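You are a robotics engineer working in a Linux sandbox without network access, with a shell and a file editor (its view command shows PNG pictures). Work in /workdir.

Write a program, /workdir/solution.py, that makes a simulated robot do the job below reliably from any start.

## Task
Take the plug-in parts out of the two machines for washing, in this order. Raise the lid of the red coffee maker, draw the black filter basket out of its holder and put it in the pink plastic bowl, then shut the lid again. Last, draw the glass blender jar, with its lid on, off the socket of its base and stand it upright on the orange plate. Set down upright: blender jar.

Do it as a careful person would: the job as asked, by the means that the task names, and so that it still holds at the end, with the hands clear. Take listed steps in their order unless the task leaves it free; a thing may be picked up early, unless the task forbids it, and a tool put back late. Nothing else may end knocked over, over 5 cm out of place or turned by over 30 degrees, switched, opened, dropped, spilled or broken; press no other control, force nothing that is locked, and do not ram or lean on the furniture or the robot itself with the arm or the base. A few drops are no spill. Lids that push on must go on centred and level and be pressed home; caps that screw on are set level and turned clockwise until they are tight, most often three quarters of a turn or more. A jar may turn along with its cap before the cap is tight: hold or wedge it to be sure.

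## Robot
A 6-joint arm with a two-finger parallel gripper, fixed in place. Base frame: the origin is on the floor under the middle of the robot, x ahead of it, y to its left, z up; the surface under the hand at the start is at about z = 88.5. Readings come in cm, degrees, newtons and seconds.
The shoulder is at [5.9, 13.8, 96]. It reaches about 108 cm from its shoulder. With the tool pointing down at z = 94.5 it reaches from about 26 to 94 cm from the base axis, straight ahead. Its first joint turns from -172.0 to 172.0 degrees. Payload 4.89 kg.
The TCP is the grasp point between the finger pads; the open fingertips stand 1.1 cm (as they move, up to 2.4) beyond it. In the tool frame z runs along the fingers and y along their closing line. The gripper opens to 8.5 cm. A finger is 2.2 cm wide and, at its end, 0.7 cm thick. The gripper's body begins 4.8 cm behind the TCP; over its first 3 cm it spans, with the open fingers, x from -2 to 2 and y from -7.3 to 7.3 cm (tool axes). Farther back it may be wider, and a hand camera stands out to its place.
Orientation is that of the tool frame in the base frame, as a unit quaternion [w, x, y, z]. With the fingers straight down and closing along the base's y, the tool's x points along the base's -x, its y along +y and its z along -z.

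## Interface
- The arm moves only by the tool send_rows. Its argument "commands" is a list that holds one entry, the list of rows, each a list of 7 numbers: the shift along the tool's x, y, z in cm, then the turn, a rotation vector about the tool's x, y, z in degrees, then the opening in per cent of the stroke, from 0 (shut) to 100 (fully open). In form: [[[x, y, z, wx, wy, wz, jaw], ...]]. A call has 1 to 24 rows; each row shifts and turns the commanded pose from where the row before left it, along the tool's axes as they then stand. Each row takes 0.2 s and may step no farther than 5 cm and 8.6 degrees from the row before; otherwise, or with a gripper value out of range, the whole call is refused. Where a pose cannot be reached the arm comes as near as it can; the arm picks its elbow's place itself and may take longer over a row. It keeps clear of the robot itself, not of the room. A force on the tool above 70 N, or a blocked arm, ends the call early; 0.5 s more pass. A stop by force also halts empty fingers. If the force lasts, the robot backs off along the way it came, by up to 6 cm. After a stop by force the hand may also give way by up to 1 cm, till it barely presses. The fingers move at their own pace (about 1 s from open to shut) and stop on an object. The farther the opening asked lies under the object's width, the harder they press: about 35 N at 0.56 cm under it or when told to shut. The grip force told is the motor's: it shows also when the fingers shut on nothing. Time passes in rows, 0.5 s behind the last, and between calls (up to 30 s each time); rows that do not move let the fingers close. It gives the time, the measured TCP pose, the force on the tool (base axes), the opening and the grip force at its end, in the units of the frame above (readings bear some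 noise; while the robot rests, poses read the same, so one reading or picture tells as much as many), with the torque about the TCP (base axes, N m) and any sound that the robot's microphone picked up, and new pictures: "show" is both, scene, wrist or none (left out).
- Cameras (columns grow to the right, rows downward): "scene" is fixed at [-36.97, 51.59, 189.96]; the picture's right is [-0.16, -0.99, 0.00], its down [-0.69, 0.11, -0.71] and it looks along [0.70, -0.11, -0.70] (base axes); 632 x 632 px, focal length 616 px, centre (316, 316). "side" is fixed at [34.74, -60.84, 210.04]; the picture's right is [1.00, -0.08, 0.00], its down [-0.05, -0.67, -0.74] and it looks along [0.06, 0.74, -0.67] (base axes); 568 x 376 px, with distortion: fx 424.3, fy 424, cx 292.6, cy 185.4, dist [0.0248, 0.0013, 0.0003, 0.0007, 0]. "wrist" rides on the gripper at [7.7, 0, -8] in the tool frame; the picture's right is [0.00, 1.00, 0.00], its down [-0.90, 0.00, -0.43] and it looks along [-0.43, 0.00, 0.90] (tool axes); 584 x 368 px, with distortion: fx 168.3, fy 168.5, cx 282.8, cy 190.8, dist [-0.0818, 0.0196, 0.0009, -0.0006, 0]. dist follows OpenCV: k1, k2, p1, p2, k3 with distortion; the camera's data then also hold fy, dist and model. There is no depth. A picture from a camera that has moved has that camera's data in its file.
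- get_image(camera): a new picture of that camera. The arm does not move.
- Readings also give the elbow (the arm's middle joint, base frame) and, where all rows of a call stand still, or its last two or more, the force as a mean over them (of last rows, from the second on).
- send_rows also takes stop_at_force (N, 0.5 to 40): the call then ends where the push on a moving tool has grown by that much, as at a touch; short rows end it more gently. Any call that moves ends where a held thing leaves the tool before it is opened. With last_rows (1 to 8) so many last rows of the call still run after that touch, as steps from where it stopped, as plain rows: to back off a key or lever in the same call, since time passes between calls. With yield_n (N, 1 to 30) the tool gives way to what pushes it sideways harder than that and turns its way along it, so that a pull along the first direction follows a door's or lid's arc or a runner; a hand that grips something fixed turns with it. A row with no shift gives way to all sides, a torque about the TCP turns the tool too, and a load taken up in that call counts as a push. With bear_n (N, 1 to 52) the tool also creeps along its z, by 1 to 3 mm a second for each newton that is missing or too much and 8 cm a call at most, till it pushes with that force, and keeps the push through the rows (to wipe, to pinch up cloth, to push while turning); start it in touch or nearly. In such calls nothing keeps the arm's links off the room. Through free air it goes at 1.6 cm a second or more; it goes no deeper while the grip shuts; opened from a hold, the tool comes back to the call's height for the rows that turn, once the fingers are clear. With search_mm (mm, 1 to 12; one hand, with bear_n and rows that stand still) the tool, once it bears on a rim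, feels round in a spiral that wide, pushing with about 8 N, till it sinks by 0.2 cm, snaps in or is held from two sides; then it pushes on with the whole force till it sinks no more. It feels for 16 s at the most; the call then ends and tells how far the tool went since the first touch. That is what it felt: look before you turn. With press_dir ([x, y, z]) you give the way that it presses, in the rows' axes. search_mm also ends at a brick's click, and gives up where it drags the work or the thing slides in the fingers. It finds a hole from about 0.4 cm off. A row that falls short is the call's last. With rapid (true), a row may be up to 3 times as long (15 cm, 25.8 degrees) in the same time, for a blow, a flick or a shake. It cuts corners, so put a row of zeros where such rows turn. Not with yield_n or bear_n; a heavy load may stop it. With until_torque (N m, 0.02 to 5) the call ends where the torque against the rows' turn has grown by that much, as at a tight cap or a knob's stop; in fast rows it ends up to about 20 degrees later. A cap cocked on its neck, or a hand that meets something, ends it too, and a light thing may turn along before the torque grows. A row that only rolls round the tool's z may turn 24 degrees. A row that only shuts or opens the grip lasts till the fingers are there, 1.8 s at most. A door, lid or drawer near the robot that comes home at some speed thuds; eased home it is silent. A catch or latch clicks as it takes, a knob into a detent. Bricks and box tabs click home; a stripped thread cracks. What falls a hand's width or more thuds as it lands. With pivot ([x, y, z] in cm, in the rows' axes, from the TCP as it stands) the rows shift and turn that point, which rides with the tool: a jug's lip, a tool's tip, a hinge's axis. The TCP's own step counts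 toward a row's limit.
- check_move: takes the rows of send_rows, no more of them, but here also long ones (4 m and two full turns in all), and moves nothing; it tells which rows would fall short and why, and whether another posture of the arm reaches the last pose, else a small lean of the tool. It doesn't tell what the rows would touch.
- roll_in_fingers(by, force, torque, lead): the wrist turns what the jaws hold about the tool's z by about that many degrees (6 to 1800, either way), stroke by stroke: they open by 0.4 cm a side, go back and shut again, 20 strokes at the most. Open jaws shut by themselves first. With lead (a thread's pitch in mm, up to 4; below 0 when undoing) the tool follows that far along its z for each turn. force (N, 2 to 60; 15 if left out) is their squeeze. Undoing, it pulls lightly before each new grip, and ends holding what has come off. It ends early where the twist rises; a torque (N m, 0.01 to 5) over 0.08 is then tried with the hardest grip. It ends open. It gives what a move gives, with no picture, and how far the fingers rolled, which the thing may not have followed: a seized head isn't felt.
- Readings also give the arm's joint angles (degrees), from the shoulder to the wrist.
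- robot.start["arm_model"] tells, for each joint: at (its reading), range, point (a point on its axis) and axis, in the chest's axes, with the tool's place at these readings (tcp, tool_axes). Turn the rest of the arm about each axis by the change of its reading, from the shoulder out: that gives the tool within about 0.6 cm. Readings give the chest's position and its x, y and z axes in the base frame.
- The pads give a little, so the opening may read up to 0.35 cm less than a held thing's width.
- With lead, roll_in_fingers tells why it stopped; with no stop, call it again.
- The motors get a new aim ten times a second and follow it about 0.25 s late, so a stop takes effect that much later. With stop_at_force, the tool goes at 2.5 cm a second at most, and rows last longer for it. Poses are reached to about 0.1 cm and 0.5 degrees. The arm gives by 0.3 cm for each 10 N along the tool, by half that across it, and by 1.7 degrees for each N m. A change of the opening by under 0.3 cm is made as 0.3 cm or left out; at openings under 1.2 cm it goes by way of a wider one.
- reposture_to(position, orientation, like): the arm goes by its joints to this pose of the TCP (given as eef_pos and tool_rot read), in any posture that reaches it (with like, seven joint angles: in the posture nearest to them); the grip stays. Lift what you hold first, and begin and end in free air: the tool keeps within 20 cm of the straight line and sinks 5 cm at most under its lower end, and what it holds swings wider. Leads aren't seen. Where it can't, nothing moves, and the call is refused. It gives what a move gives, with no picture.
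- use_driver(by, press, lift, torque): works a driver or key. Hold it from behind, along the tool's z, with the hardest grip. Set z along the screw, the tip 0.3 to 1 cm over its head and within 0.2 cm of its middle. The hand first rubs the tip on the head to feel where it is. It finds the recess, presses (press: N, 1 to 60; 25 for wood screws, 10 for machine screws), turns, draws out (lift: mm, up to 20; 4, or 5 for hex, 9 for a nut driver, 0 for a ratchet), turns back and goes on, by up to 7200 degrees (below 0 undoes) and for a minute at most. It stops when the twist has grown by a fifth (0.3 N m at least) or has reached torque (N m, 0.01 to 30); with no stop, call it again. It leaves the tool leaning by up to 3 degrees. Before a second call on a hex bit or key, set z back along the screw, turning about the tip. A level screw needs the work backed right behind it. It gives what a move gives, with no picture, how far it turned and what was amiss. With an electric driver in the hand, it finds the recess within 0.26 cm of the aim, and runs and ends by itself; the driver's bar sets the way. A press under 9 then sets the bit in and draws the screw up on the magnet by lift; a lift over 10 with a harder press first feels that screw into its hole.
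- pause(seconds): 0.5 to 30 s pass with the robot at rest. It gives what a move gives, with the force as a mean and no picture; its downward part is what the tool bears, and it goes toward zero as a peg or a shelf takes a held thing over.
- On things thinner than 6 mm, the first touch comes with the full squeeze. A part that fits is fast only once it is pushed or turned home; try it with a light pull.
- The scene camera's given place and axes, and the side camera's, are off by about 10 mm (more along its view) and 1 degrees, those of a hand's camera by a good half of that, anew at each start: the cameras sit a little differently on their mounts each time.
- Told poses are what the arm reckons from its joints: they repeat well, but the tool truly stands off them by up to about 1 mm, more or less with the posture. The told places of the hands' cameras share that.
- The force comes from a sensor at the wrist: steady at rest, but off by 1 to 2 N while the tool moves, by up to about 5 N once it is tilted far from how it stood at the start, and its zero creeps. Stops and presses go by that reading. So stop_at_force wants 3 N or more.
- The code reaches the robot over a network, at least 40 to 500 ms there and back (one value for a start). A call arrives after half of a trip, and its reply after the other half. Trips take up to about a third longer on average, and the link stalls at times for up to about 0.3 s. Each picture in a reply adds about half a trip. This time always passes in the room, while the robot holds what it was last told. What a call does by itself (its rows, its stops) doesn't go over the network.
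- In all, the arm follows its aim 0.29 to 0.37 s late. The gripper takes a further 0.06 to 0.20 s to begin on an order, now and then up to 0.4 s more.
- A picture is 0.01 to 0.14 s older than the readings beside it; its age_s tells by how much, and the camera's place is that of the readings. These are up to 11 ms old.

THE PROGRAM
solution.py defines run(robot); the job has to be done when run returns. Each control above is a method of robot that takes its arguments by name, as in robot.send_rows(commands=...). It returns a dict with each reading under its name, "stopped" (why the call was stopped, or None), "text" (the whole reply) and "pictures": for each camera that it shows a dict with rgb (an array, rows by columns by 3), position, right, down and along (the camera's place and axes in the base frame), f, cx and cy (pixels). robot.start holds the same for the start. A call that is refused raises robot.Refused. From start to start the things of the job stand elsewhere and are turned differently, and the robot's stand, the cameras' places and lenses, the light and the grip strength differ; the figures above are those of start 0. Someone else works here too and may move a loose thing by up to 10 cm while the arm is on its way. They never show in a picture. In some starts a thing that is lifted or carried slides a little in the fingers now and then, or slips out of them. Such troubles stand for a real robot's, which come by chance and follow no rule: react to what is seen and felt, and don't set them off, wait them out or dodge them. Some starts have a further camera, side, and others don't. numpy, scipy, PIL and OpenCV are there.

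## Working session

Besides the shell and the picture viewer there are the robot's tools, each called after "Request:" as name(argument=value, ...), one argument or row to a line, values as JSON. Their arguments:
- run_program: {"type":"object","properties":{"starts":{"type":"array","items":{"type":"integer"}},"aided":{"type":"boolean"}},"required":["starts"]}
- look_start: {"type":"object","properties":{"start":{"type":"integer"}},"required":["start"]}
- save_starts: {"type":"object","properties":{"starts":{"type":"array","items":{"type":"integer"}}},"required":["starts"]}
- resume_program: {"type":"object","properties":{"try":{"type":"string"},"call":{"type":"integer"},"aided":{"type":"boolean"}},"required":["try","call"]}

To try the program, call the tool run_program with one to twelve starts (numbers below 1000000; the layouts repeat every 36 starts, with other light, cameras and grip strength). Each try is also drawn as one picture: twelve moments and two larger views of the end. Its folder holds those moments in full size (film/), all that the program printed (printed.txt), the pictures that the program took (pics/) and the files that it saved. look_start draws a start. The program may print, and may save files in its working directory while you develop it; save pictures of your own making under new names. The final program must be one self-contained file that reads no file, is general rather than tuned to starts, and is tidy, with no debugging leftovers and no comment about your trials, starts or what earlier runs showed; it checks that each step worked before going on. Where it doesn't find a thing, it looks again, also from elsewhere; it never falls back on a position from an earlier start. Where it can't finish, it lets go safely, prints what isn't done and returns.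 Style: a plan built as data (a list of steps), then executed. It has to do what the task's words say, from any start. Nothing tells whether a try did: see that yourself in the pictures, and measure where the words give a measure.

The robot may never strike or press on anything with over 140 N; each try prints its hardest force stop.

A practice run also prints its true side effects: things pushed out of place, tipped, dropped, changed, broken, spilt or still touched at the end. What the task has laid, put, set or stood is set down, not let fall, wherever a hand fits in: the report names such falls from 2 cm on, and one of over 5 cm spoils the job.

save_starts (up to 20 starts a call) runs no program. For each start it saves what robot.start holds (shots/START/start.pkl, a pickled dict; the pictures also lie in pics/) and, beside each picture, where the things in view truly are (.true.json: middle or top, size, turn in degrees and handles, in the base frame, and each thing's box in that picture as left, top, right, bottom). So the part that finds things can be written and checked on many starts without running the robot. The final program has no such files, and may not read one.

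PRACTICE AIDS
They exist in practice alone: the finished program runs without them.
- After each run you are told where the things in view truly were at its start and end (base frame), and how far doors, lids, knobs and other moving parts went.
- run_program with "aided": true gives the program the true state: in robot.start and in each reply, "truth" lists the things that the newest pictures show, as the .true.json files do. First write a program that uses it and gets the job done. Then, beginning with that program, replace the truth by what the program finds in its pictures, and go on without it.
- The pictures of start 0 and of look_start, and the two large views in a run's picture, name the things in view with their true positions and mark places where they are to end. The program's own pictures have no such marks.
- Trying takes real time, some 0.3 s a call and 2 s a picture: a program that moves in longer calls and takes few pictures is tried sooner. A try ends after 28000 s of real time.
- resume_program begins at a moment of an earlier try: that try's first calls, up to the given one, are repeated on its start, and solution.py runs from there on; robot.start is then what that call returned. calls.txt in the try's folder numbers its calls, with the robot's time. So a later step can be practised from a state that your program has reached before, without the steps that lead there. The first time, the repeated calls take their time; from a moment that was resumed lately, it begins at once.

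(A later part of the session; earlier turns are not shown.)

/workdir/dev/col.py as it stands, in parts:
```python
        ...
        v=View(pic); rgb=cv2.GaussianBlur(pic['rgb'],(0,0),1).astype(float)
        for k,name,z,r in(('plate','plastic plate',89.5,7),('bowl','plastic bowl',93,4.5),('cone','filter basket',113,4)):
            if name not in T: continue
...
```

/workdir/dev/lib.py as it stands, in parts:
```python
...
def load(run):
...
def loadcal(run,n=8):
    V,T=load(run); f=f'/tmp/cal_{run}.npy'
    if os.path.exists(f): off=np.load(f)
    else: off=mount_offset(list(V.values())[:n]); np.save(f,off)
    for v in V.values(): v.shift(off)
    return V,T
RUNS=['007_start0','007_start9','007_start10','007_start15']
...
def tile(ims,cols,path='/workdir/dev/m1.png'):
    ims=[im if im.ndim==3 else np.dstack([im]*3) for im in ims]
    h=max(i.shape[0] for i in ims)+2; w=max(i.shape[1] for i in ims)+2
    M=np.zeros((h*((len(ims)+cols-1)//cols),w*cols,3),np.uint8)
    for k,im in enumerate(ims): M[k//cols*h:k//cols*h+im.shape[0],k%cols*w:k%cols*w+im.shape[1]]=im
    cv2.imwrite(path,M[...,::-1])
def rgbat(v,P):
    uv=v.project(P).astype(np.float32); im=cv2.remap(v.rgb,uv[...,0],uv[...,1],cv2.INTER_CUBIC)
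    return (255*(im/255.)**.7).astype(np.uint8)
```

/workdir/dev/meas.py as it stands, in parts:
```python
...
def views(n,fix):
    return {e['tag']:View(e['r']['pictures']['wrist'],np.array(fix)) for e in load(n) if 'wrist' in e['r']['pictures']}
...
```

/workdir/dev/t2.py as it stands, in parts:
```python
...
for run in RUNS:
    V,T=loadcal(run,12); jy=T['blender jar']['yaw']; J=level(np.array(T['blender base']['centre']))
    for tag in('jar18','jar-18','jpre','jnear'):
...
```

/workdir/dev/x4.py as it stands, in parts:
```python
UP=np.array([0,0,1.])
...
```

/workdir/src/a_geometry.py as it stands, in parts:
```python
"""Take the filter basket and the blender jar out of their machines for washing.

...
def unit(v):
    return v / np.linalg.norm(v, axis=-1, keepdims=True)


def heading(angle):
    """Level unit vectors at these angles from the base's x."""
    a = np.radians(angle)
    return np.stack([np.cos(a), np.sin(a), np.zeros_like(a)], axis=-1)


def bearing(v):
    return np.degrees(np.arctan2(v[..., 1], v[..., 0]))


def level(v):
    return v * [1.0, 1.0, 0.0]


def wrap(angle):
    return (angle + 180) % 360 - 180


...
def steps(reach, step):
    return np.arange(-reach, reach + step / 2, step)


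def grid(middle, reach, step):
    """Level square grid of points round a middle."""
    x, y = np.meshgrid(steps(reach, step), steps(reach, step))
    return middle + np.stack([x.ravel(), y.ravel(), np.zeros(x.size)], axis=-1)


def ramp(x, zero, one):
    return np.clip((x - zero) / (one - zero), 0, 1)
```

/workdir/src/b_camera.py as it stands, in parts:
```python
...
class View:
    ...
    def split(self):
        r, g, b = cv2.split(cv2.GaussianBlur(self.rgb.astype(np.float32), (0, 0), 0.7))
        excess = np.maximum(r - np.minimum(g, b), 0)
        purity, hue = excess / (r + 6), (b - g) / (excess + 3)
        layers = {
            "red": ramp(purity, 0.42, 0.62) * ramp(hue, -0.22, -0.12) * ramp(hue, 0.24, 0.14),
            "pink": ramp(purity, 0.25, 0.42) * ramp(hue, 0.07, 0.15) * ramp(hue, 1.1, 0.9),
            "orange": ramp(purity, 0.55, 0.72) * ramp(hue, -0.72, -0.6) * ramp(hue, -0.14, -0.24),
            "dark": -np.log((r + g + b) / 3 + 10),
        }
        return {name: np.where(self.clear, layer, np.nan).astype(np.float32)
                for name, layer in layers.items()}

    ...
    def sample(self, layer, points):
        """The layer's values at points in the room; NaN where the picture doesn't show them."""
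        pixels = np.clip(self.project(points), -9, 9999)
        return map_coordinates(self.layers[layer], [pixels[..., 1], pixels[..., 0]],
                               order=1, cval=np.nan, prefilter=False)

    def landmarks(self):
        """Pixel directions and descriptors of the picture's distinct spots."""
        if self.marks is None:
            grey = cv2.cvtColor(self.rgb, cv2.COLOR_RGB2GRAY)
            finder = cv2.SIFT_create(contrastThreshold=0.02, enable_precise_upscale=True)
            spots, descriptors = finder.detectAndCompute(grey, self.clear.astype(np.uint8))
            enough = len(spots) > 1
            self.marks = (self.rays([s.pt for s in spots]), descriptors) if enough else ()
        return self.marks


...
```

View /workdir/dev/m1.png

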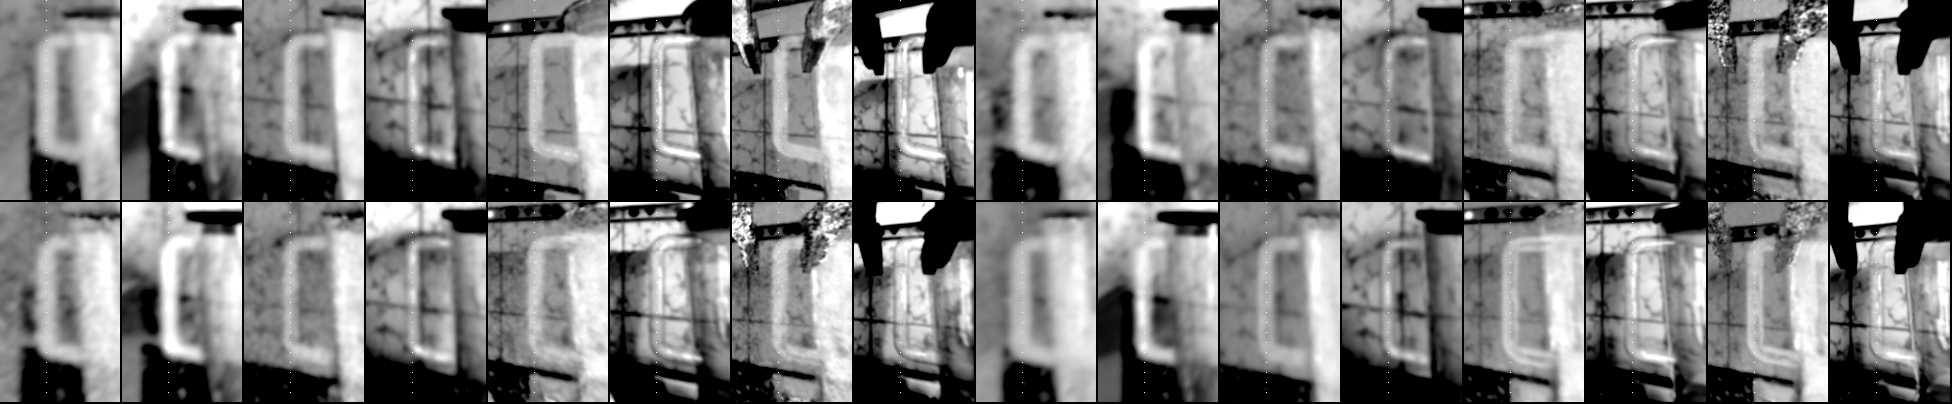

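```bash
cd /workdir/src; python - <<'EOF'
s=open('b_camera.py').read()
s=s.replace('''            "dark": -np.log((r + g + b) / 3 + 10),
''','''            "dark": -np.log((r + g + b) / 3 + 10),
            "glass": np.minimum(np.log((g + 10) / (r + 10)), 0.2) / 0.06,
''')
s=s.replace('''    def landmarks(self):''','''    def contrast(self, layer, inside, outside):
        """By how much the layer is stronger at the inside points than at their outside partners."""
        return np.clip(self.sample(layer, inside) - self.sample(layer, outside), -1, 1)

    def landmarks(self):''')
open('b_camera.py','w').write(s)
EOF
cat > c_shapes.py <<'EOF'
# ---------------------------------------------------------------- shapes of the things

COUNTER = 88.5
HOLDER_Z, HOLDER_RADIUS = (109.5, 118.0), (5.7, 7.25)
LOGO_Z = 114.8
HINGE_BACK, HINGE_Z = 12.46, 118.8
LID_RADIUS, TAB_END, TAB_WIDTH = 7.2, 21.7, 4.2
BAIL_Z = 117.4
BOWL_RADIUS, BOWL_Z = 7.2, 95.1
PLATE_RADIUS, PLATE_Z = 11.5, 90.5
JAR_FOOT_Z = 102.0
JAR_WALL_Z, JAR_WALL_RADIUS = (106.0, 124.0), (4.45, 5.85)
JAR_LID_Z, JAR_LID_RADIUS = 125.9, 6.5
COLLAR_Z, COLLAR_RADIUS = 102.4, 5.7
BAR_RADIUS = 9.4

# A cue pairs points just inside and just outside an edge of a round thing. Each point is
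# (radius, angle from the side that faces the camera, height); 90 degrees is the silhouette.
Cue = namedtuple("Cue", "layer inside outside")
FLANKS = np.array([[-90.0], [90.0]])
ALL_ROUND = np.arange(0.0, 360.0, 10.0)
NEAR_SIDE = np.arange(-60.0, 61.0, 20.0)


def edge(layer, radius, angles, z, gap):
    return Cue(layer, (radius - gap, angles, z), (radius + gap, angles, z))


def bowl_shape(gap):
    return [edge("pink", BOWL_RADIUS, ALL_ROUND, BOWL_Z, gap)]


def plate_shape(gap):
    return [edge("orange", PLATE_RADIUS, ALL_ROUND, PLATE_Z, gap)]


def holder_shape(gap):
    z = np.linspace(110.0, 117.0, 8)
    front = np.interp(116.5, HOLDER_Z, HOLDER_RADIUS)
    return [edge("red", np.interp(z, HOLDER_Z, HOLDER_RADIUS), FLANKS, z, gap),
            Cue("red", (front, NEAR_SIDE, 116.5), (0.0, NEAR_SIDE, 124.0))]


def jar_shape(gap, foot=JAR_FOOT_Z):
    drop = JAR_FOOT_Z - foot
    z, lid = np.linspace(113.0, 122.0, 7), JAR_LID_Z - drop
    return [edge("glass", np.interp(z, JAR_WALL_Z, JAR_WALL_RADIUS), FLANKS, z - drop, gap),
            edge("dark", JAR_LID_RADIUS, FLANKS, lid + np.array([-0.15, 0.15]), gap),
            Cue("dark", (JAR_LID_RADIUS - 0.5, NEAR_SIDE, lid), (JAR_LID_RADIUS, NEAR_SIDE, lid - 3)),
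            Cue("dark", (JAR_LID_RADIUS - 0.5, NEAR_SIDE, lid), (JAR_LID_RADIUS, NEAR_SIDE + 180, lid + 1.5))]


def blender_shape(gap):
    collar = (COLLAR_RADIUS, NEAR_SIDE, COLLAR_Z)
    return jar_shape(gap) + [Cue("dark", collar, (COLLAR_RADIUS - 1.5, NEAR_SIDE, COLLAR_Z + 3))]


def round_points(view, middles, spec):
    radius, angle, z = (a.ravel() for a in np.broadcast_arrays(*spec))
    away = level(view.place - middles)
    distance = np.linalg.norm(away, axis=1, keepdims=True) + 1e-6
    narrowing = np.degrees(np.arcsin(np.minimum(radius / distance, 0.5)))
    around = bearing(away)[:, None] + angle - np.sin(np.radians(angle)) * narrowing
    return middles[:, None] + radius[:, None] * heading(around) + z[:, None] * UP


def pooled(contrasts, views_needed):
    """Mean over views and points; what is seen in fewer views than needed counts for less."""
    stack = np.stack(contrasts)
    seen = np.sum(np.isfinite(stack), axis=(0, 2))
    return np.nansum(stack, axis=(0, 2)) / np.maximum(seen, views_needed * stack.shape[2])


def fit_of(shape, views, middles, gap, views_needed):
    return np.mean([pooled([view.contrast(cue.layer, round_points(view, middles, cue.inside),
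                                          round_points(view, middles, cue.outside))
                            for view in views], views_needed) for cue in shape(gap)], axis=0)


def peak(candidates, scores):
    """The middle of the best candidates, and the best score."""
    best = np.max(scores)
    weights = np.maximum(scores - (best - 0.03 * abs(best) - 1e-9), 0)
    return np.average(candidates, axis=0, weights=weights), best


def locate(shape, views, middle, reach, views_needed=1.0):
    """Where within reach of the middle the round shape fits the views best, and how well (0 to 1)."""
    middle = level(np.asarray(middle, float))
    for step, gap in ((2.0, 2.0), (0.5, 1.0)):
        middles = grid(middle, reach, step)
        middle, reach = middles[np.argmax(fit_of(shape, views, middles, gap, views_needed))], 1.5 * step
    middles = grid(middle, 1.0, 0.1)
    middle, _ = peak(middles, fit_of(shape, views, middles, 0.35, views_needed))
    return middle, fit_of(shape, views, middle[None], 1.0, views_needed)[0]


def logo_side(views, axis):
    """The bearing of the white logo on the holder's front, and how clearly it shows."""
    def on_holder(angles, z):
        return axis + np.interp(z, HOLDER_Z, HOLDER_RADIUS) * heading(angles) + z * UP

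    def fit(view, sides):
        letters, ends = sides[:, None] + steps(16, 4), sides[:, None] + np.array([-23, 23])
        band = np.minimum(*(view.contrast("red", on_holder(letters, LOGO_Z + rise), on_holder(letters, LOGO_Z))
                            for rise in (-1.4, 1.4)))
        band = np.hstack([band, view.contrast("red", on_holder(ends, LOGO_Z),
                                              on_holder(sides[:, None] + np.array([-15, 15]), LOGO_Z))])
        facing = np.abs(wrap(sides - bearing(view.place - axis))) < 45
        return np.where(facing[:, None], band, np.nan)

    sides = bearing(views[-1].place - axis) + steps(90, 0.5)
    return peak(sides, pooled([fit(view, sides) for view in views], 1.0))


def bar_fit(views, bars):
    """How well an upright glass bar at each of these places fits the views."""
    spine = bars[:, None] + np.linspace(113.0, 121.0, 17)[:, None] * UP
    fits = []
    for view in views:
        side = np.cross(UP, unit(level(bars - view.place)))[:, None]
        flanks = [pooled([view.contrast("glass", spine + way * 0.45 * side, spine + way * 1.2 * side)], 0.6)
                  for way in (-1, 1)]
        fits.append(np.minimum(*flanks) + 0.25 * (flanks[0] + flanks[1]))
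    return np.mean(fits, axis=0) / 1.5


def handle_side(views, axis):
    """The bearing of the jar's handle from its axis, and how clearly it shows."""
    sides = np.arange(0.0, 360.0, 2.0)
    rough = sides[np.argmax(bar_fit(views, axis + BAR_RADIUS * heading(sides)))]
    sides = rough + steps(8, 0.25)
    return peak(sides, bar_fit(views, axis + BAR_RADIUS * heading(sides)))


EOF
cd ../dev; cat > t3.py <<'EOF'
from lib import *
for run in RUNS:
    V,T=loadcal(run,12); vs=list(V.values()); sv=vs[:5]; print(run)
    tc=lambda n:level(np.array(T[n]['centre']))
    def rep(name,shape,views,mid,reach,true,need=1):
        t=time.time(); c,s=locate(shape,views,mid,reach,need); print('  %-14s'%name,(c-true)[:2],'%.2f  %.1fs'%(s,time.time()-t)); return c
    M=np.array([45,0,0.])
    rep('bowl',bowl_shape,sv,M,100,tc('plastic bowl'),.7)
    rep('plate',plate_shape,sv,M,100,tc('plastic plate'),.7)
    rep('holder',holder_shape,sv,M,100,tc('filter basket'),1.5)
    rep('blender',blender_shape,sv,M,100,tc('blender base'),1.5)
    cv=[V[k] for k in('cm-22','cm25','cmfront')]
    O=rep('holder close',holder_shape,cv,tc('filter basket')+3,10,tc('filter basket'))
    rep('holder front',holder_shape,cv[2:],tc('filter basket')+3,10,tc('filter basket'))
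    a,s=logo_side(cv,O); print('  logo %.1f %.2f'%(wrap(a+180-T['filter basket']['yaw']-90),s))
    jv=[V[k] for k in('jar18','jar-18')]
    J=rep('blender close',blender_shape,jv,tc('blender base')+3,10,tc('blender base'))
    for vv in(jv,jv+[V['jpre']]):
        a,s=handle_side(vv,J); print('  handle %.1f %.2f'%(wrap(a-T['blender jar']['yaw']),s))
    for k in('bhigh','bover'): rep('bowl '+k,bowl_shape,[V[k]],tc('plastic bowl')+3,12,tc('plastic bowl'),.3)
    for k in('jhigh','jover'): rep('plate '+k,plate_shape,[V[k]],tc('plastic plate')+3,12,tc('plastic plate'),.3)
EOF
python t3.py
```

```text
007_start0
  bowl           [ 0.46 -0.32] 0.71  0.5s
  plate          [ 0.34 -0.52] 0.87  0.4s
  holder         [-0.42 -0.32] 0.75  0.3s
  blender        [0.12 2.19] 0.67  0.4s
  holder close   [-0.11 -0.21] 0.88  0.0s
  holder front   [-0.09 -0.2 ] 1.00  0.0s
  logo -0.2 0.87
  blender close  [0.09 0.05] 0.72  0.0s
  handle 0.7 0.94
  handle 0.2 0.91
  bowl bhigh     [-0.65  0.1 ] 0.64  0.0s
  bowl bover     [-0.6   0.15] 0.69  0.0s
  plate jhigh    [-6.63 12.45] 0.01  0.0s
  plate jover    [-0.72  0.1 ] 0.46  0.0s
007_start9
  bowl           [1.02 0.84] 0.49  0.4s
  plate          [0.34 0.23] 0.82  0.4s
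  holder         [ 1.87 14.1 ] 0.53  0.2s
  blender        [ 0.   -0.12] 0.85  0.4s
  holder close   [0.04 0.11] 0.94  0.0s
  holder front   [-0.02  0.03] 0.99  0.0s
  logo 0.5 1.00
  blender close  [ 0.02 -0.08] 0.74  0.0s
  handle 1.5 0.82
  handle 1.4 0.75
  bowl bhigh     [0.35 0.81] 0.72  0.0s
  bowl bover     [0.39 0.71] 0.79  0.0s
  plate jhigh    [2.  1.2] 0.40  0.0s
  plate jover    [0.4  0.21] 0.65  0.0s
007_start10
  bowl           [-0.28  0.74] 0.79  0.4s
  plate          [-0.09  0.13] 0.92  0.4s
  holder         [-0.04  0.06] 0.91  0.3s
  blender        [0.1  0.24] 0.93  0.4s
  holder close   [0.05 0.03] 0.93  0.0s
  holder front   [ 0.16 -0.04] 0.99  0.0s
  logo 1.7 0.99
  blender close  [-0.6  -0.55] 0.49  0.0s
  handle -1.0 0.66
  handle -3.0 0.54
  bowl bhigh     [-0.55  0.62] 0.85  0.0s
  bowl bover     [-0.2  0.8] 0.99  0.0s
  plate jhigh    [-0.2  0. ] 0.40  0.0s
  plate jover    [-0.1   0.03] 0.61  0.0s
007_start15
  bowl           [0.31 0.96] 0.83  0.4s
  plate          [0.18 0.14] 0.99  0.4s
  holder         [-0.29  0.02] 0.93  0.2s
  blender        [0.61 0.48] 0.79  0.4s
  holder close   [-0.07  0.04] 0.90  0.0s
  holder front   [ 3.75 -0.78] 0.69  0.0s
  logo -0.7 0.89
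  blender close  [-0.24 -0.16] 0.34  0.0s
  handle 0.7 0.88
  handle -0.5 0.81
  bowl bhigh     [-0.22  0.97] 0.71  0.0s
  bowl bover     [-0.29  0.76] 0.85  0.0s
  plate jhigh    [-0.2   0.32] 0.50  0.0s
  plate jover    [-0.34  0.61] 0.66  0.0s
```

```bash
cd /workdir/dev; cat > t2.py <<'EOF'
from lib import *
ims=[]
for run in RUNS:
    V,T=loadcal(run,12)
    for tag in('open1','bpre','bout','boff'):
        v=V[tag]; t=v.T.get('filter basket',T['filter basket']); c=np.array(t['centre']); f=heading(t['yaw']+90); l=np.cross(UP,f)
        r,g,b=cv2.split(cv2.GaussianBlur(v.rgb.astype(np.float32),(0,0),.7))
        excess=np.maximum(r-np.minimum(g,b),0); purity,hue=excess/(r+6),(b-g)/(excess+3)
        v.layers['gold']=ramp(purity,.3,.6)*ramp(hue,-.15,-.3)
        x,y=np.meshgrid(np.arange(10,-10,-.1),np.arange(10,-10,-.1))
        P=level(c)+(c[2]+4.5)*UP+y[...,None]*f+x[...,None]*l
        im=rgbat(v,P); m=(np.nan_to_num(v.sample('gold',P))*255).astype(np.uint8); m=np.dstack([m]*3)
        for i in(im,m):
            cv2.circle(i,(100,100),58,(0,255,255),1); i[100,::5]=(0,255,255); ims.append(i)
tile(ims,8)
for run in RUNS:
    V,T=loadcal(run,12); vs=list(V.values())[:5]+[V['bhigh'],V['bover']]; c=level(np.array(T['plastic bowl']['centre']))
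    best=max((fit_of(lambda g:[edge('pink',r,ALL_ROUND,z,g)],vs,c[None],.3,1)[0],r,z) for r in np.arange(6.8,8,.1) for z in np.arange(94,96,.1))
    c=level(np.array(T['plastic plate']['centre']))
    best2=max((fit_of(lambda g:[edge('orange',r,ALL_ROUND,z,g)],vs,c[None],.2,1)[0],r,z) for r in np.arange(11,12.4,.1) for z in np.arange(89.5,91.5,.1))
    print(np.round(best,2),np.round(best2,2),T['plastic bowl'])
EOF
python t2.py
```

```text
[ 0.74  7.7  95.  ] [ 0.51 11.8  90.2 ] {'name': 'plastic bowl', 'centre': [56.7, 11.6, 91.8], 'size': [14.8, 14.1, 6.6], 'yaw': -127.0, 'tilt': 0, 'foot_top_z': [88.5, 95.1]}
[ 0.63  7.8  94.5 ] [ 0.59 11.6  90.1 ] {'name': 'plastic bowl', 'centre': [14.4, -53.2, 91.8], 'size': [14.8, 14.1, 6.6], 'yaw': 160.0, 'tilt': 0, 'foot_top_z': [88.5, 95.1]}
[ 0.95  7.8  94.9 ] [ 0.48 11.7  90.3 ] {'name': 'plastic bowl', 'centre': [47.4, -34.0, 91.8], 'size': [14.8, 14.1, 6.6], 'yaw': 67.0, 'tilt': 0, 'foot_top_z': [88.5, 95.1]}
[ 0.74  7.9  94.5 ] [ 0.65 11.5  90.5 ] {'name': 'plastic bowl', 'centre': [36.6, -27.7, 91.8], 'size': [14.8, 14.1, 6.6], 'yaw': 91.0, 'tilt': 0, 'foot_top_z': [88.5, 95.1]}
```

View /workdir/dev/m1.png

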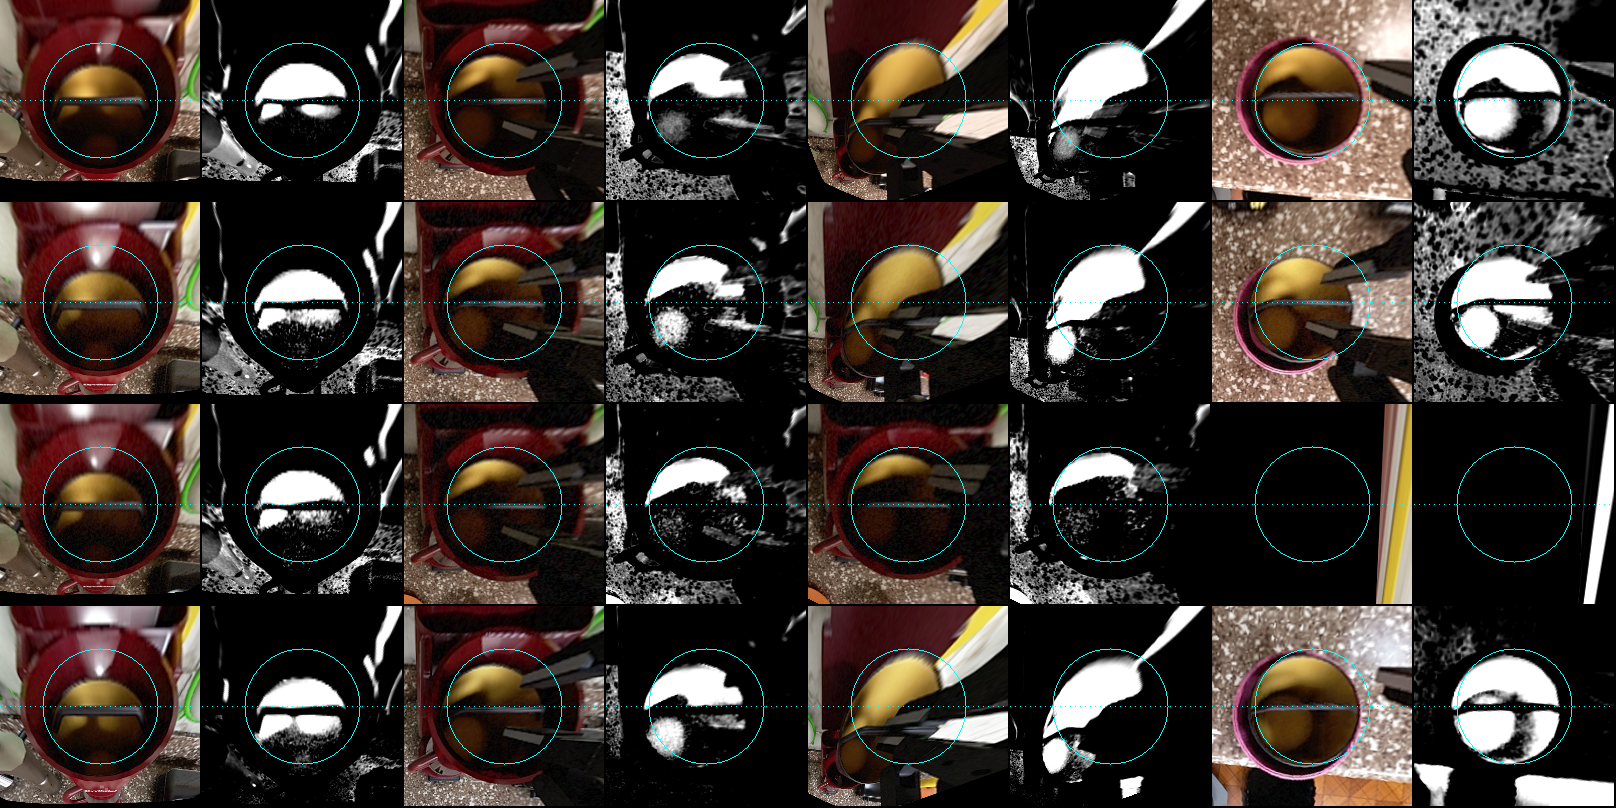

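```bash
cd /workdir/dev; cat geo.py | head -45; python - <<'EOF'
import pickle
d=pickle.load(open('../shots/0/start.pkl','rb')); print(d['arm_model']); print(d.keys())
EOF
```

```text
from base import *
import json,glob
np.set_printoptions(precision=1,suppress=True,linewidth=170)
def layouts(n=36):
    out=[]
    for s in range(n):
        d=pickle.load(open(f'../shots/{s}/start.pkl','rb')); th={}
        for f in glob.glob(f'../shots/{s}/pics/*.true.json'):
            for t in json.load(open(f))['things']: th[t['name']]=t
        b=th['filter basket']; yaw=b['yaw']+84; O=np.array(b['centre'])*[1,1,0]
        out.append(dict(s=s,d=d,th=th,yaw=yaw,O=O,W=(lambda O,yaw:(lambda x,y,z:O+Rz(yaw)@[x,y,z]))(O,yaw),L=(lambda O,yaw:(lambda P:(P-O)@Rz(yaw)))(O,yaw)))
    return out
def hand(h):
    e=1.1+np.sqrt(5.75**2-(h-.55)**2)-4.4; t=h/4.25
    prof=[(h+.8,e,1.1),(h+1.0,e-3.3,1.1),(h+3.2,e-5.0,1.7),(6.2+.6*t,-6.4-2.3*t,1.8),(3.8,-9,3.0),(3.8,-14,3.8)]
    P=[]
    for a,b in zip(prof,prof[1:]):
        for u in np.linspace(0,1,8):
            y,z,w=np.array(a)*(1-u)+np.array(b)*u
            P+=[(x,s*y,z) for x in(-w,0,w) for s in(-1,1)]
    P+=[(x,y,z) for x in (6.5,9.9) for y in(-1.6,1.6) for z in(-8,-10,-11.6)]+[(-5.8,y,z) for y in(-2,2) for z in(-8,-12)]
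    return np.array(P)
if __name__=='__main__':
  J=np.array([6.5,49,0]); bar=J+9.4*Rz(108)[:,0]
  for pitch in (65,55,45,38):
    for dl in (0,10,20,30):
        row=[]
        for zg in (117,119):
            R=tool(18-dl,pitch); cj=9;cm=9
            for h,back in ((0.8,0),(1.4,0),(1.4,2),(1.4,4)):
                P=hand(h)@R.T+bar+[0,0,zg]-(0.5+back)*R[:,2]
                r=np.linalg.norm(P[:,:2]-J[:2],axis=1); z=P[:,2]
                cj=min(cj,np.min(np.hypot(np.maximum(z-126.3,0),np.maximum(r-np.where(z>125,6.5,4.45+(z-106)*.074),0))))
                Q=(P-[-4.5,61.5,114.3])@Rz(38); cm=min(cm,np.min(np.linalg.norm(np.c_[np.maximum(-Q[:,0],0),np.maximum(-Q[:,1],0),np.maximum(Q[:,2],0)],axis=1)))
            row+=[cj,cm]
        print(pitch,dl,np.array(row))
  Ls=layouts()
  for pitch,dl in ((55,15),(45,20),(45,30),(38,25)):
    qs=[]
    for l in Ls:
        k=Kin(l['d']); R=tool(l['yaw']+18-dl,pitch); q,ok=k.ik(l['W'](*bar[:2],123),R,k.at,100); qs.append(np.r_[q,ok])
    qs=np.array(qs); print(pitch,dl,qs.min(0),qs.max(0))
{'at': [0.46, -0.68, 0.0, 32.88, 32.22, 89.92, 0.46], 'range': [[-170.0, 170.0], [-95.0, 112.0], [0.0, 0.0], [2.0, 164.0], [-66.0, 273.0], [-170.0, 170.0], [-175.0, 175.0]], 'point': [[6.0, 0.0, 0.0], [5.89, 13.8, 0.0], [5.89, 13.8, 0.0], [5.49, 0.7, 42.5], [26.38, 0.86, 75.67], [26.27, 13.56, 75.67], [36.28, 13.66, 65.67]], 'axis': [[0.0, 0.0, 1.0], [-0.008, 1.0, 0.0], [0.0, 0.0, 0.0], [-0.008, 1.0, 0.0], [0.008, -1.0, 0.0], [-1.0, -0.008, -0.0005], [0.0005, 0.0013, -1.0]], 'slides': [False, False, False, False, False, False, False], 'tcp': [36.29, 13.67, 51.47], 'tool_axes': [[-1.0, 0.0, -0.0005], [0.0, 1.0, 0.0013], [0.0005, 0.0013, -1.0]]}
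dict_keys(['stopped', 'text', 't', 'eef_pos', 'tool_rot', 'wrist_force', 'moment', 'width', 'finger_force', 'joint angles', 'elbow', 'chest position', 'chest axes', 'pictures', 'arm_model'])
```

```bash
cd /workdir/src; python - <<'EOF'
s=open('b_camera.py').read()
s=s.replace('''            "dark": -np.log''','''            "gold": ramp(purity, 0.3, 0.6) * ramp(hue, -0.15, -0.3),
            "dark": -np.log''').replace('"glass": np','"cool": np')
open('b_camera.py','w').write(s)
s=open('c_shapes.py').read()
s=s.replace('"glass"','"cool"')
s=s.replace('BOWL_RADIUS, BOWL_Z = 7.2, 95.1','BOWL_RADIUS, BOWL_Z, BOWL_FLOOR = 7.7, 94.8, 89.2').replace('PLATE_RADIUS, PLATE_Z = 11.5, 90.5','PLATE_RADIUS, PLATE_Z, PLATE_FLOOR = 11.6, 90.3, 89.1')
s=s.replace('BAIL_Z = 117.4','BAIL_Z, BAIL_HEIGHT = 117.4, 9.2\nBASKET_RADIUS, BASKET_HEIGHT = 5.6, 8.1')
s=s.replace('''def holder_shape(gap):''','''def basket_shape(gap):
    return [edge("gold", BASKET_RADIUS, ALL_ROUND, BOWL_FLOOR + BASKET_HEIGHT, gap)]


def holder_shape(gap):''')
s=s.replace('''views_needed))], 1.5 * step''','''views_needed))], 3 * step''')
s+='''def bail_lie(views, axis):
    """The direction of the basket's bail across the holder (0 to 180), and how clearly it shows."""
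    angles, offsets = (a.ravel() for a in np.meshgrid(np.arange(0.0, 180.0, 1.0), steps(0.6, 0.15)))
    along, across = heading(angles)[:, None], heading(angles + 90)[:, None]
    spine = axis + BAIL_Z * UP + offsets[:, None, None] * across + steps(3.5, 0.25)[:, None] * along
    flanks = [pooled([view.contrast("cool", spine, spine + way * 0.8 * across) for view in views], 0.5)
              for way in (-1, 1)]
    doubled, fit = peak(heading(2 * angles), np.minimum(*flanks))
    return bearing(doubled) / 2 % 180, fit


class CoffeeMaker:
    """The machine's pose: the axis of its holder, and the heading from its front to its hinge."""

    def __init__(self, axis, yaw):
        self.axis, self.yaw = axis, yaw
        self.back, self.left = heading(yaw), heading(yaw + 90)

    def ahead(self, distance, z):
        return self.axis - distance * self.back + z * UP

    def on_lid(self, angle, along, above=0.0, aside=0.0):
        """A point that rides with the lid when it is raised by this angle, measured from the hinge."""
        angle, along, above, aside = (np.asarray(a, float)[..., None] for a in (angle, along, above, aside))
        cos, sin = np.cos(np.radians(angle)), np.sin(np.radians(angle))
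        return (self.ahead(-HINGE_BACK, HINGE_Z) + along * (sin * UP - cos * self.back)
                + above * (cos * UP + sin * self.back) + aside * self.left)

    def raised_lid(self, views):
        """The angle and sideways offset of the lid when it stands up, and how clearly it shows."""
        def outline(gap):
            rim = heading(np.concatenate([np.arange(25.0, 91.0, 5.0), -np.arange(25.0, 91.0, 5.0)]))
            disc = [HINGE_BACK, 0] + (LID_RADIUS + gap) * rim[:, :2]
            tab_end = [(TAB_END + gap, aside) for aside in steps(1.5, 0.5)]
            tab_sides = [(TAB_END - back, way * (TAB_WIDTH / 2 + gap)) for back in (0.5, 1.2) for way in (-1, 1)]
            return np.vstack([disc, tab_end, tab_sides]).T

        angles, offsets = (a.reshape(-1, 1) for a in np.meshgrid(np.arange(25.0, 90.0, 0.5), steps(1.5, 0.1)))
        inside, outside = (self.on_lid(angles, along, 0, aside + offsets)
                           for along, aside in (outline(-0.3), outline(0.3)))
        fits = pooled([view.contrast("dark", inside, outside) for view in views], 0.8)
        (angle, offset), fit = peak(np.hstack([angles, offsets]), fits)
        return angle, offset, fit


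'''
open('c_shapes.py','w').write(s)
EOF
cd ../dev; cat > t4.py <<'EOF'
from lib import *
for run in RUNS:
    V,T=loadcal(run,12); cv=[V[k] for k in('cm-22','cm25','cmfront')]
    tc=lambda n:level(np.array(T[n]['centre']))
    O,s=locate(holder_shape,cv,tc('filter basket')+3,10); yaw=logo_side(cv,O)[0]+180; cm=CoffeeMaker(O,yaw); print(run)
    for k in('open0','ppre','poff','shut','cmfront','bout'):
        print('  ',k,np.array(cm.raised_lid([V[k]])),V[k].T.get('coffee maker lid',{}).get('now'),end=';')
    print()
    for ks in(['open1'],['bpre'],['open1','bpre'],['shut'],['bout']):
        a,s=bail_lie([V[k] for k in ks],O); print('  ',ks,'%.1f %.2f'%((a-T['filter basket']['yaw']+90)%180-90,s),end=';')
    print()
    for k in('bset','boff'):
        c,s=locate(basket_shape,[V[k]],tc('plastic bowl'),6,.5); print('  ',k,(c-V[k].T.get('filter basket',T['filter basket'])['centre'])[:2],'%.2f'%s,end=';')
    print()
    v=V['jend']; c,s=locate(lambda g:jar_shape(g,89.1),[v],tc('plastic plate'),8); print('  jend',(c-v.T.get('blender lid',T['blender lid'])['centre'])[:2],s)
EOF
python t4.py; python t3.py | grep -E "bowl|front"
```

```text
007_start0
   open0 [41.73  1.09  0.33] 79.7;   ppre [71.99  0.08  0.75] 79.6;   poff [42.  -0.2  0.6] 42.9;   shut [25.    0.97  0.05] -0.0;   cmfront [25.    0.9   0.06] 8.8;   bout [74.45  0.82  0.53] 79.6;
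   ['open1'] 0.6 1.00;   ['bpre'] -11.3 0.94;   ['open1', 'bpre'] -2.2 0.82;   ['shut'] -85.0 0.22;   ['bout'] 80.8 0.15;
   bset [0.03 0.16] 0.67;   boff [-0.2   0.44] 0.68;
  jend [-10.     4.72] 0.09529453090259006
007_start9
   open0 [40.53  1.04  0.32] 80.0;   ppre [71.2  -0.01  0.71] 79.9;   poff [44.69 -0.01  0.57] 42.8;   shut [25.    0.73  0.03] -0.0;   cmfront [25.    0.8   0.04] 8.8;   bout [74.45  0.75  0.49] 79.9;
   ['open1'] 0.3 1.00;   ['bpre'] -4.2 1.00;   ['open1', 'bpre'] -1.0 1.00;   ['shut'] -87.4 0.50;   ['bout'] -81.0 0.18;
   bset [0.22 0.13] 0.78;   boff [0.32 0.22] 0.85;
  jend [-0.73 -1.51] 0.439056002667972
007_start10
   open0 [37.86  1.1   0.32] 79.7;   ppre [71.34 -0.16  0.71] 79.7;   poff [46.5   0.51  0.48] 43.0;   shut [25.55  0.73  0.02] -0.0;   cmfront [25.    0.7   0.02] 8.8;   bout [32.96  1.05  0.19] 79.7;
   ['open1'] 0.6 1.00;   ['bpre'] -10.4 0.77;   ['open1', 'bpre'] -3.6 0.83;   ['shut'] -88.0 0.55;   ['bout'] -25.4 0.79;
   bset [-27.    -2.96] 0.31;   boff [-19.94  -7.5 ] 0.14;
  jend [ 0.98 -1.58] 0.651297756603786
007_start15
   open0 [34.26 -0.5   0.32] 79.6;   ppre [70.57  0.09  0.7 ] 79.6;   poff [46.68 -0.56  0.48] 43.2;   shut [25.    0.6   0.03] -0.0;   cmfront [57.25 -0.    0.  ] 8.8;   bout [72.93  1.16  0.46] 79.6;
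   ['open1'] 0.4 1.00;   ['bpre'] -15.0 0.90;   ['open1', 'bpre'] -0.5 1.00;   ['shut'] 82.0 0.23;   ['bout'] -59.1 0.96;
   bset [-0.25  0.29] 0.82;   boff [-0.08  0.31] 0.76;
  jend [-1.33  0.12] 0.5542602241039276
  bowl           [0.14 0.14] 0.98  0.4s
  holder front   [-0.09 -0.2 ] 1.00  0.0s
  bowl bhigh     [-0.04 -0.01] 0.61  0.0s
  bowl bover     [-0.16  0.11] 0.69  0.0s
  bowl           [0.35 0.44] 0.48  0.4s
  holder front   [-0.02  0.03] 0.99  0.0s
  bowl bhigh     [0.3  0.18] 0.69  0.0s
  bowl bover     [0.15 0.  ] 0.81  0.0s
  bowl           [ 0.07 -0.06] 0.99  0.4s
  holder front   [ 0.16 -0.04] 0.99  0.0s
  bowl bhigh     [-0.06  0.08] 1.00  0.0s
  bowl bover     [0.01 0.17] 1.00  0.0s
  bowl           [-0.01  0.23] 1.00  0.4s
  holder front   [ 3.75 -0.78] 0.69  0.0s
  bowl bhigh     [-0.11  0.48] 0.74  0.0s
  bowl bover     [-0.15  0.28] 0.81  0.0s
```

```bash
cd /workdir/dev; cat > t2.py <<'EOF'
from lib import *
ims=[]
for run in RUNS[:3:2]+RUNS[3:]:
    V,T=loadcal(run,12); cm=CoffeeMaker(level(np.array(T['filter basket']['centre'])),T['filter basket']['yaw']+90)
    for tag in('open0','ppre','poff','bout'):
        v=V[tag]; ang=v.T['coffee maker lid']['now']
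        x,y=np.meshgrid(np.arange(10,-10,-.1),np.arange(24,0,-.1))
        im=rgbat(v,cm.on_lid(ang,y,0,x)); cv2.circle(im,(100,int(240-124.6)),72,(0,255,255),1); cv2.rectangle(im,(79,23),(121,44),(0,255,255),1); ims.append(im)
tile(ims,6)
print(T['coffee maker lid'],T['filter basket'],T['coffee maker'])
EOF
python t2.py
```

```text
{'name': 'coffee maker lid', 'centre': [85.6, -13.2, 120.2], 'handles': [[74.1, -14.4, 121.9]], 'moves': 'turns', 'axis': [-0.1, 0.99, 0.0], 'pivot': [94.9, -12.2, 118.8], 'now': 8.8, 'shut_open': [0.0, 82.0]} {'name': 'filter basket', 'centre': [82.5, -13.5, 113.0], 'size': [12.2, 11.6, 9.6], 'yaw': -84.0, 'tilt': 0, 'foot_top_z': [108.2, 117.8], 'handles': [[82.5, -13.5, 117.4]]} {'name': 'coffee maker', 'centre': [84.7, -13.3, 103.3], 'size': [18.0, 21.3, 29.5], 'yaw': -84.0, 'tilt': 0, 'foot_top_z': [88.5, 118.0]}
```

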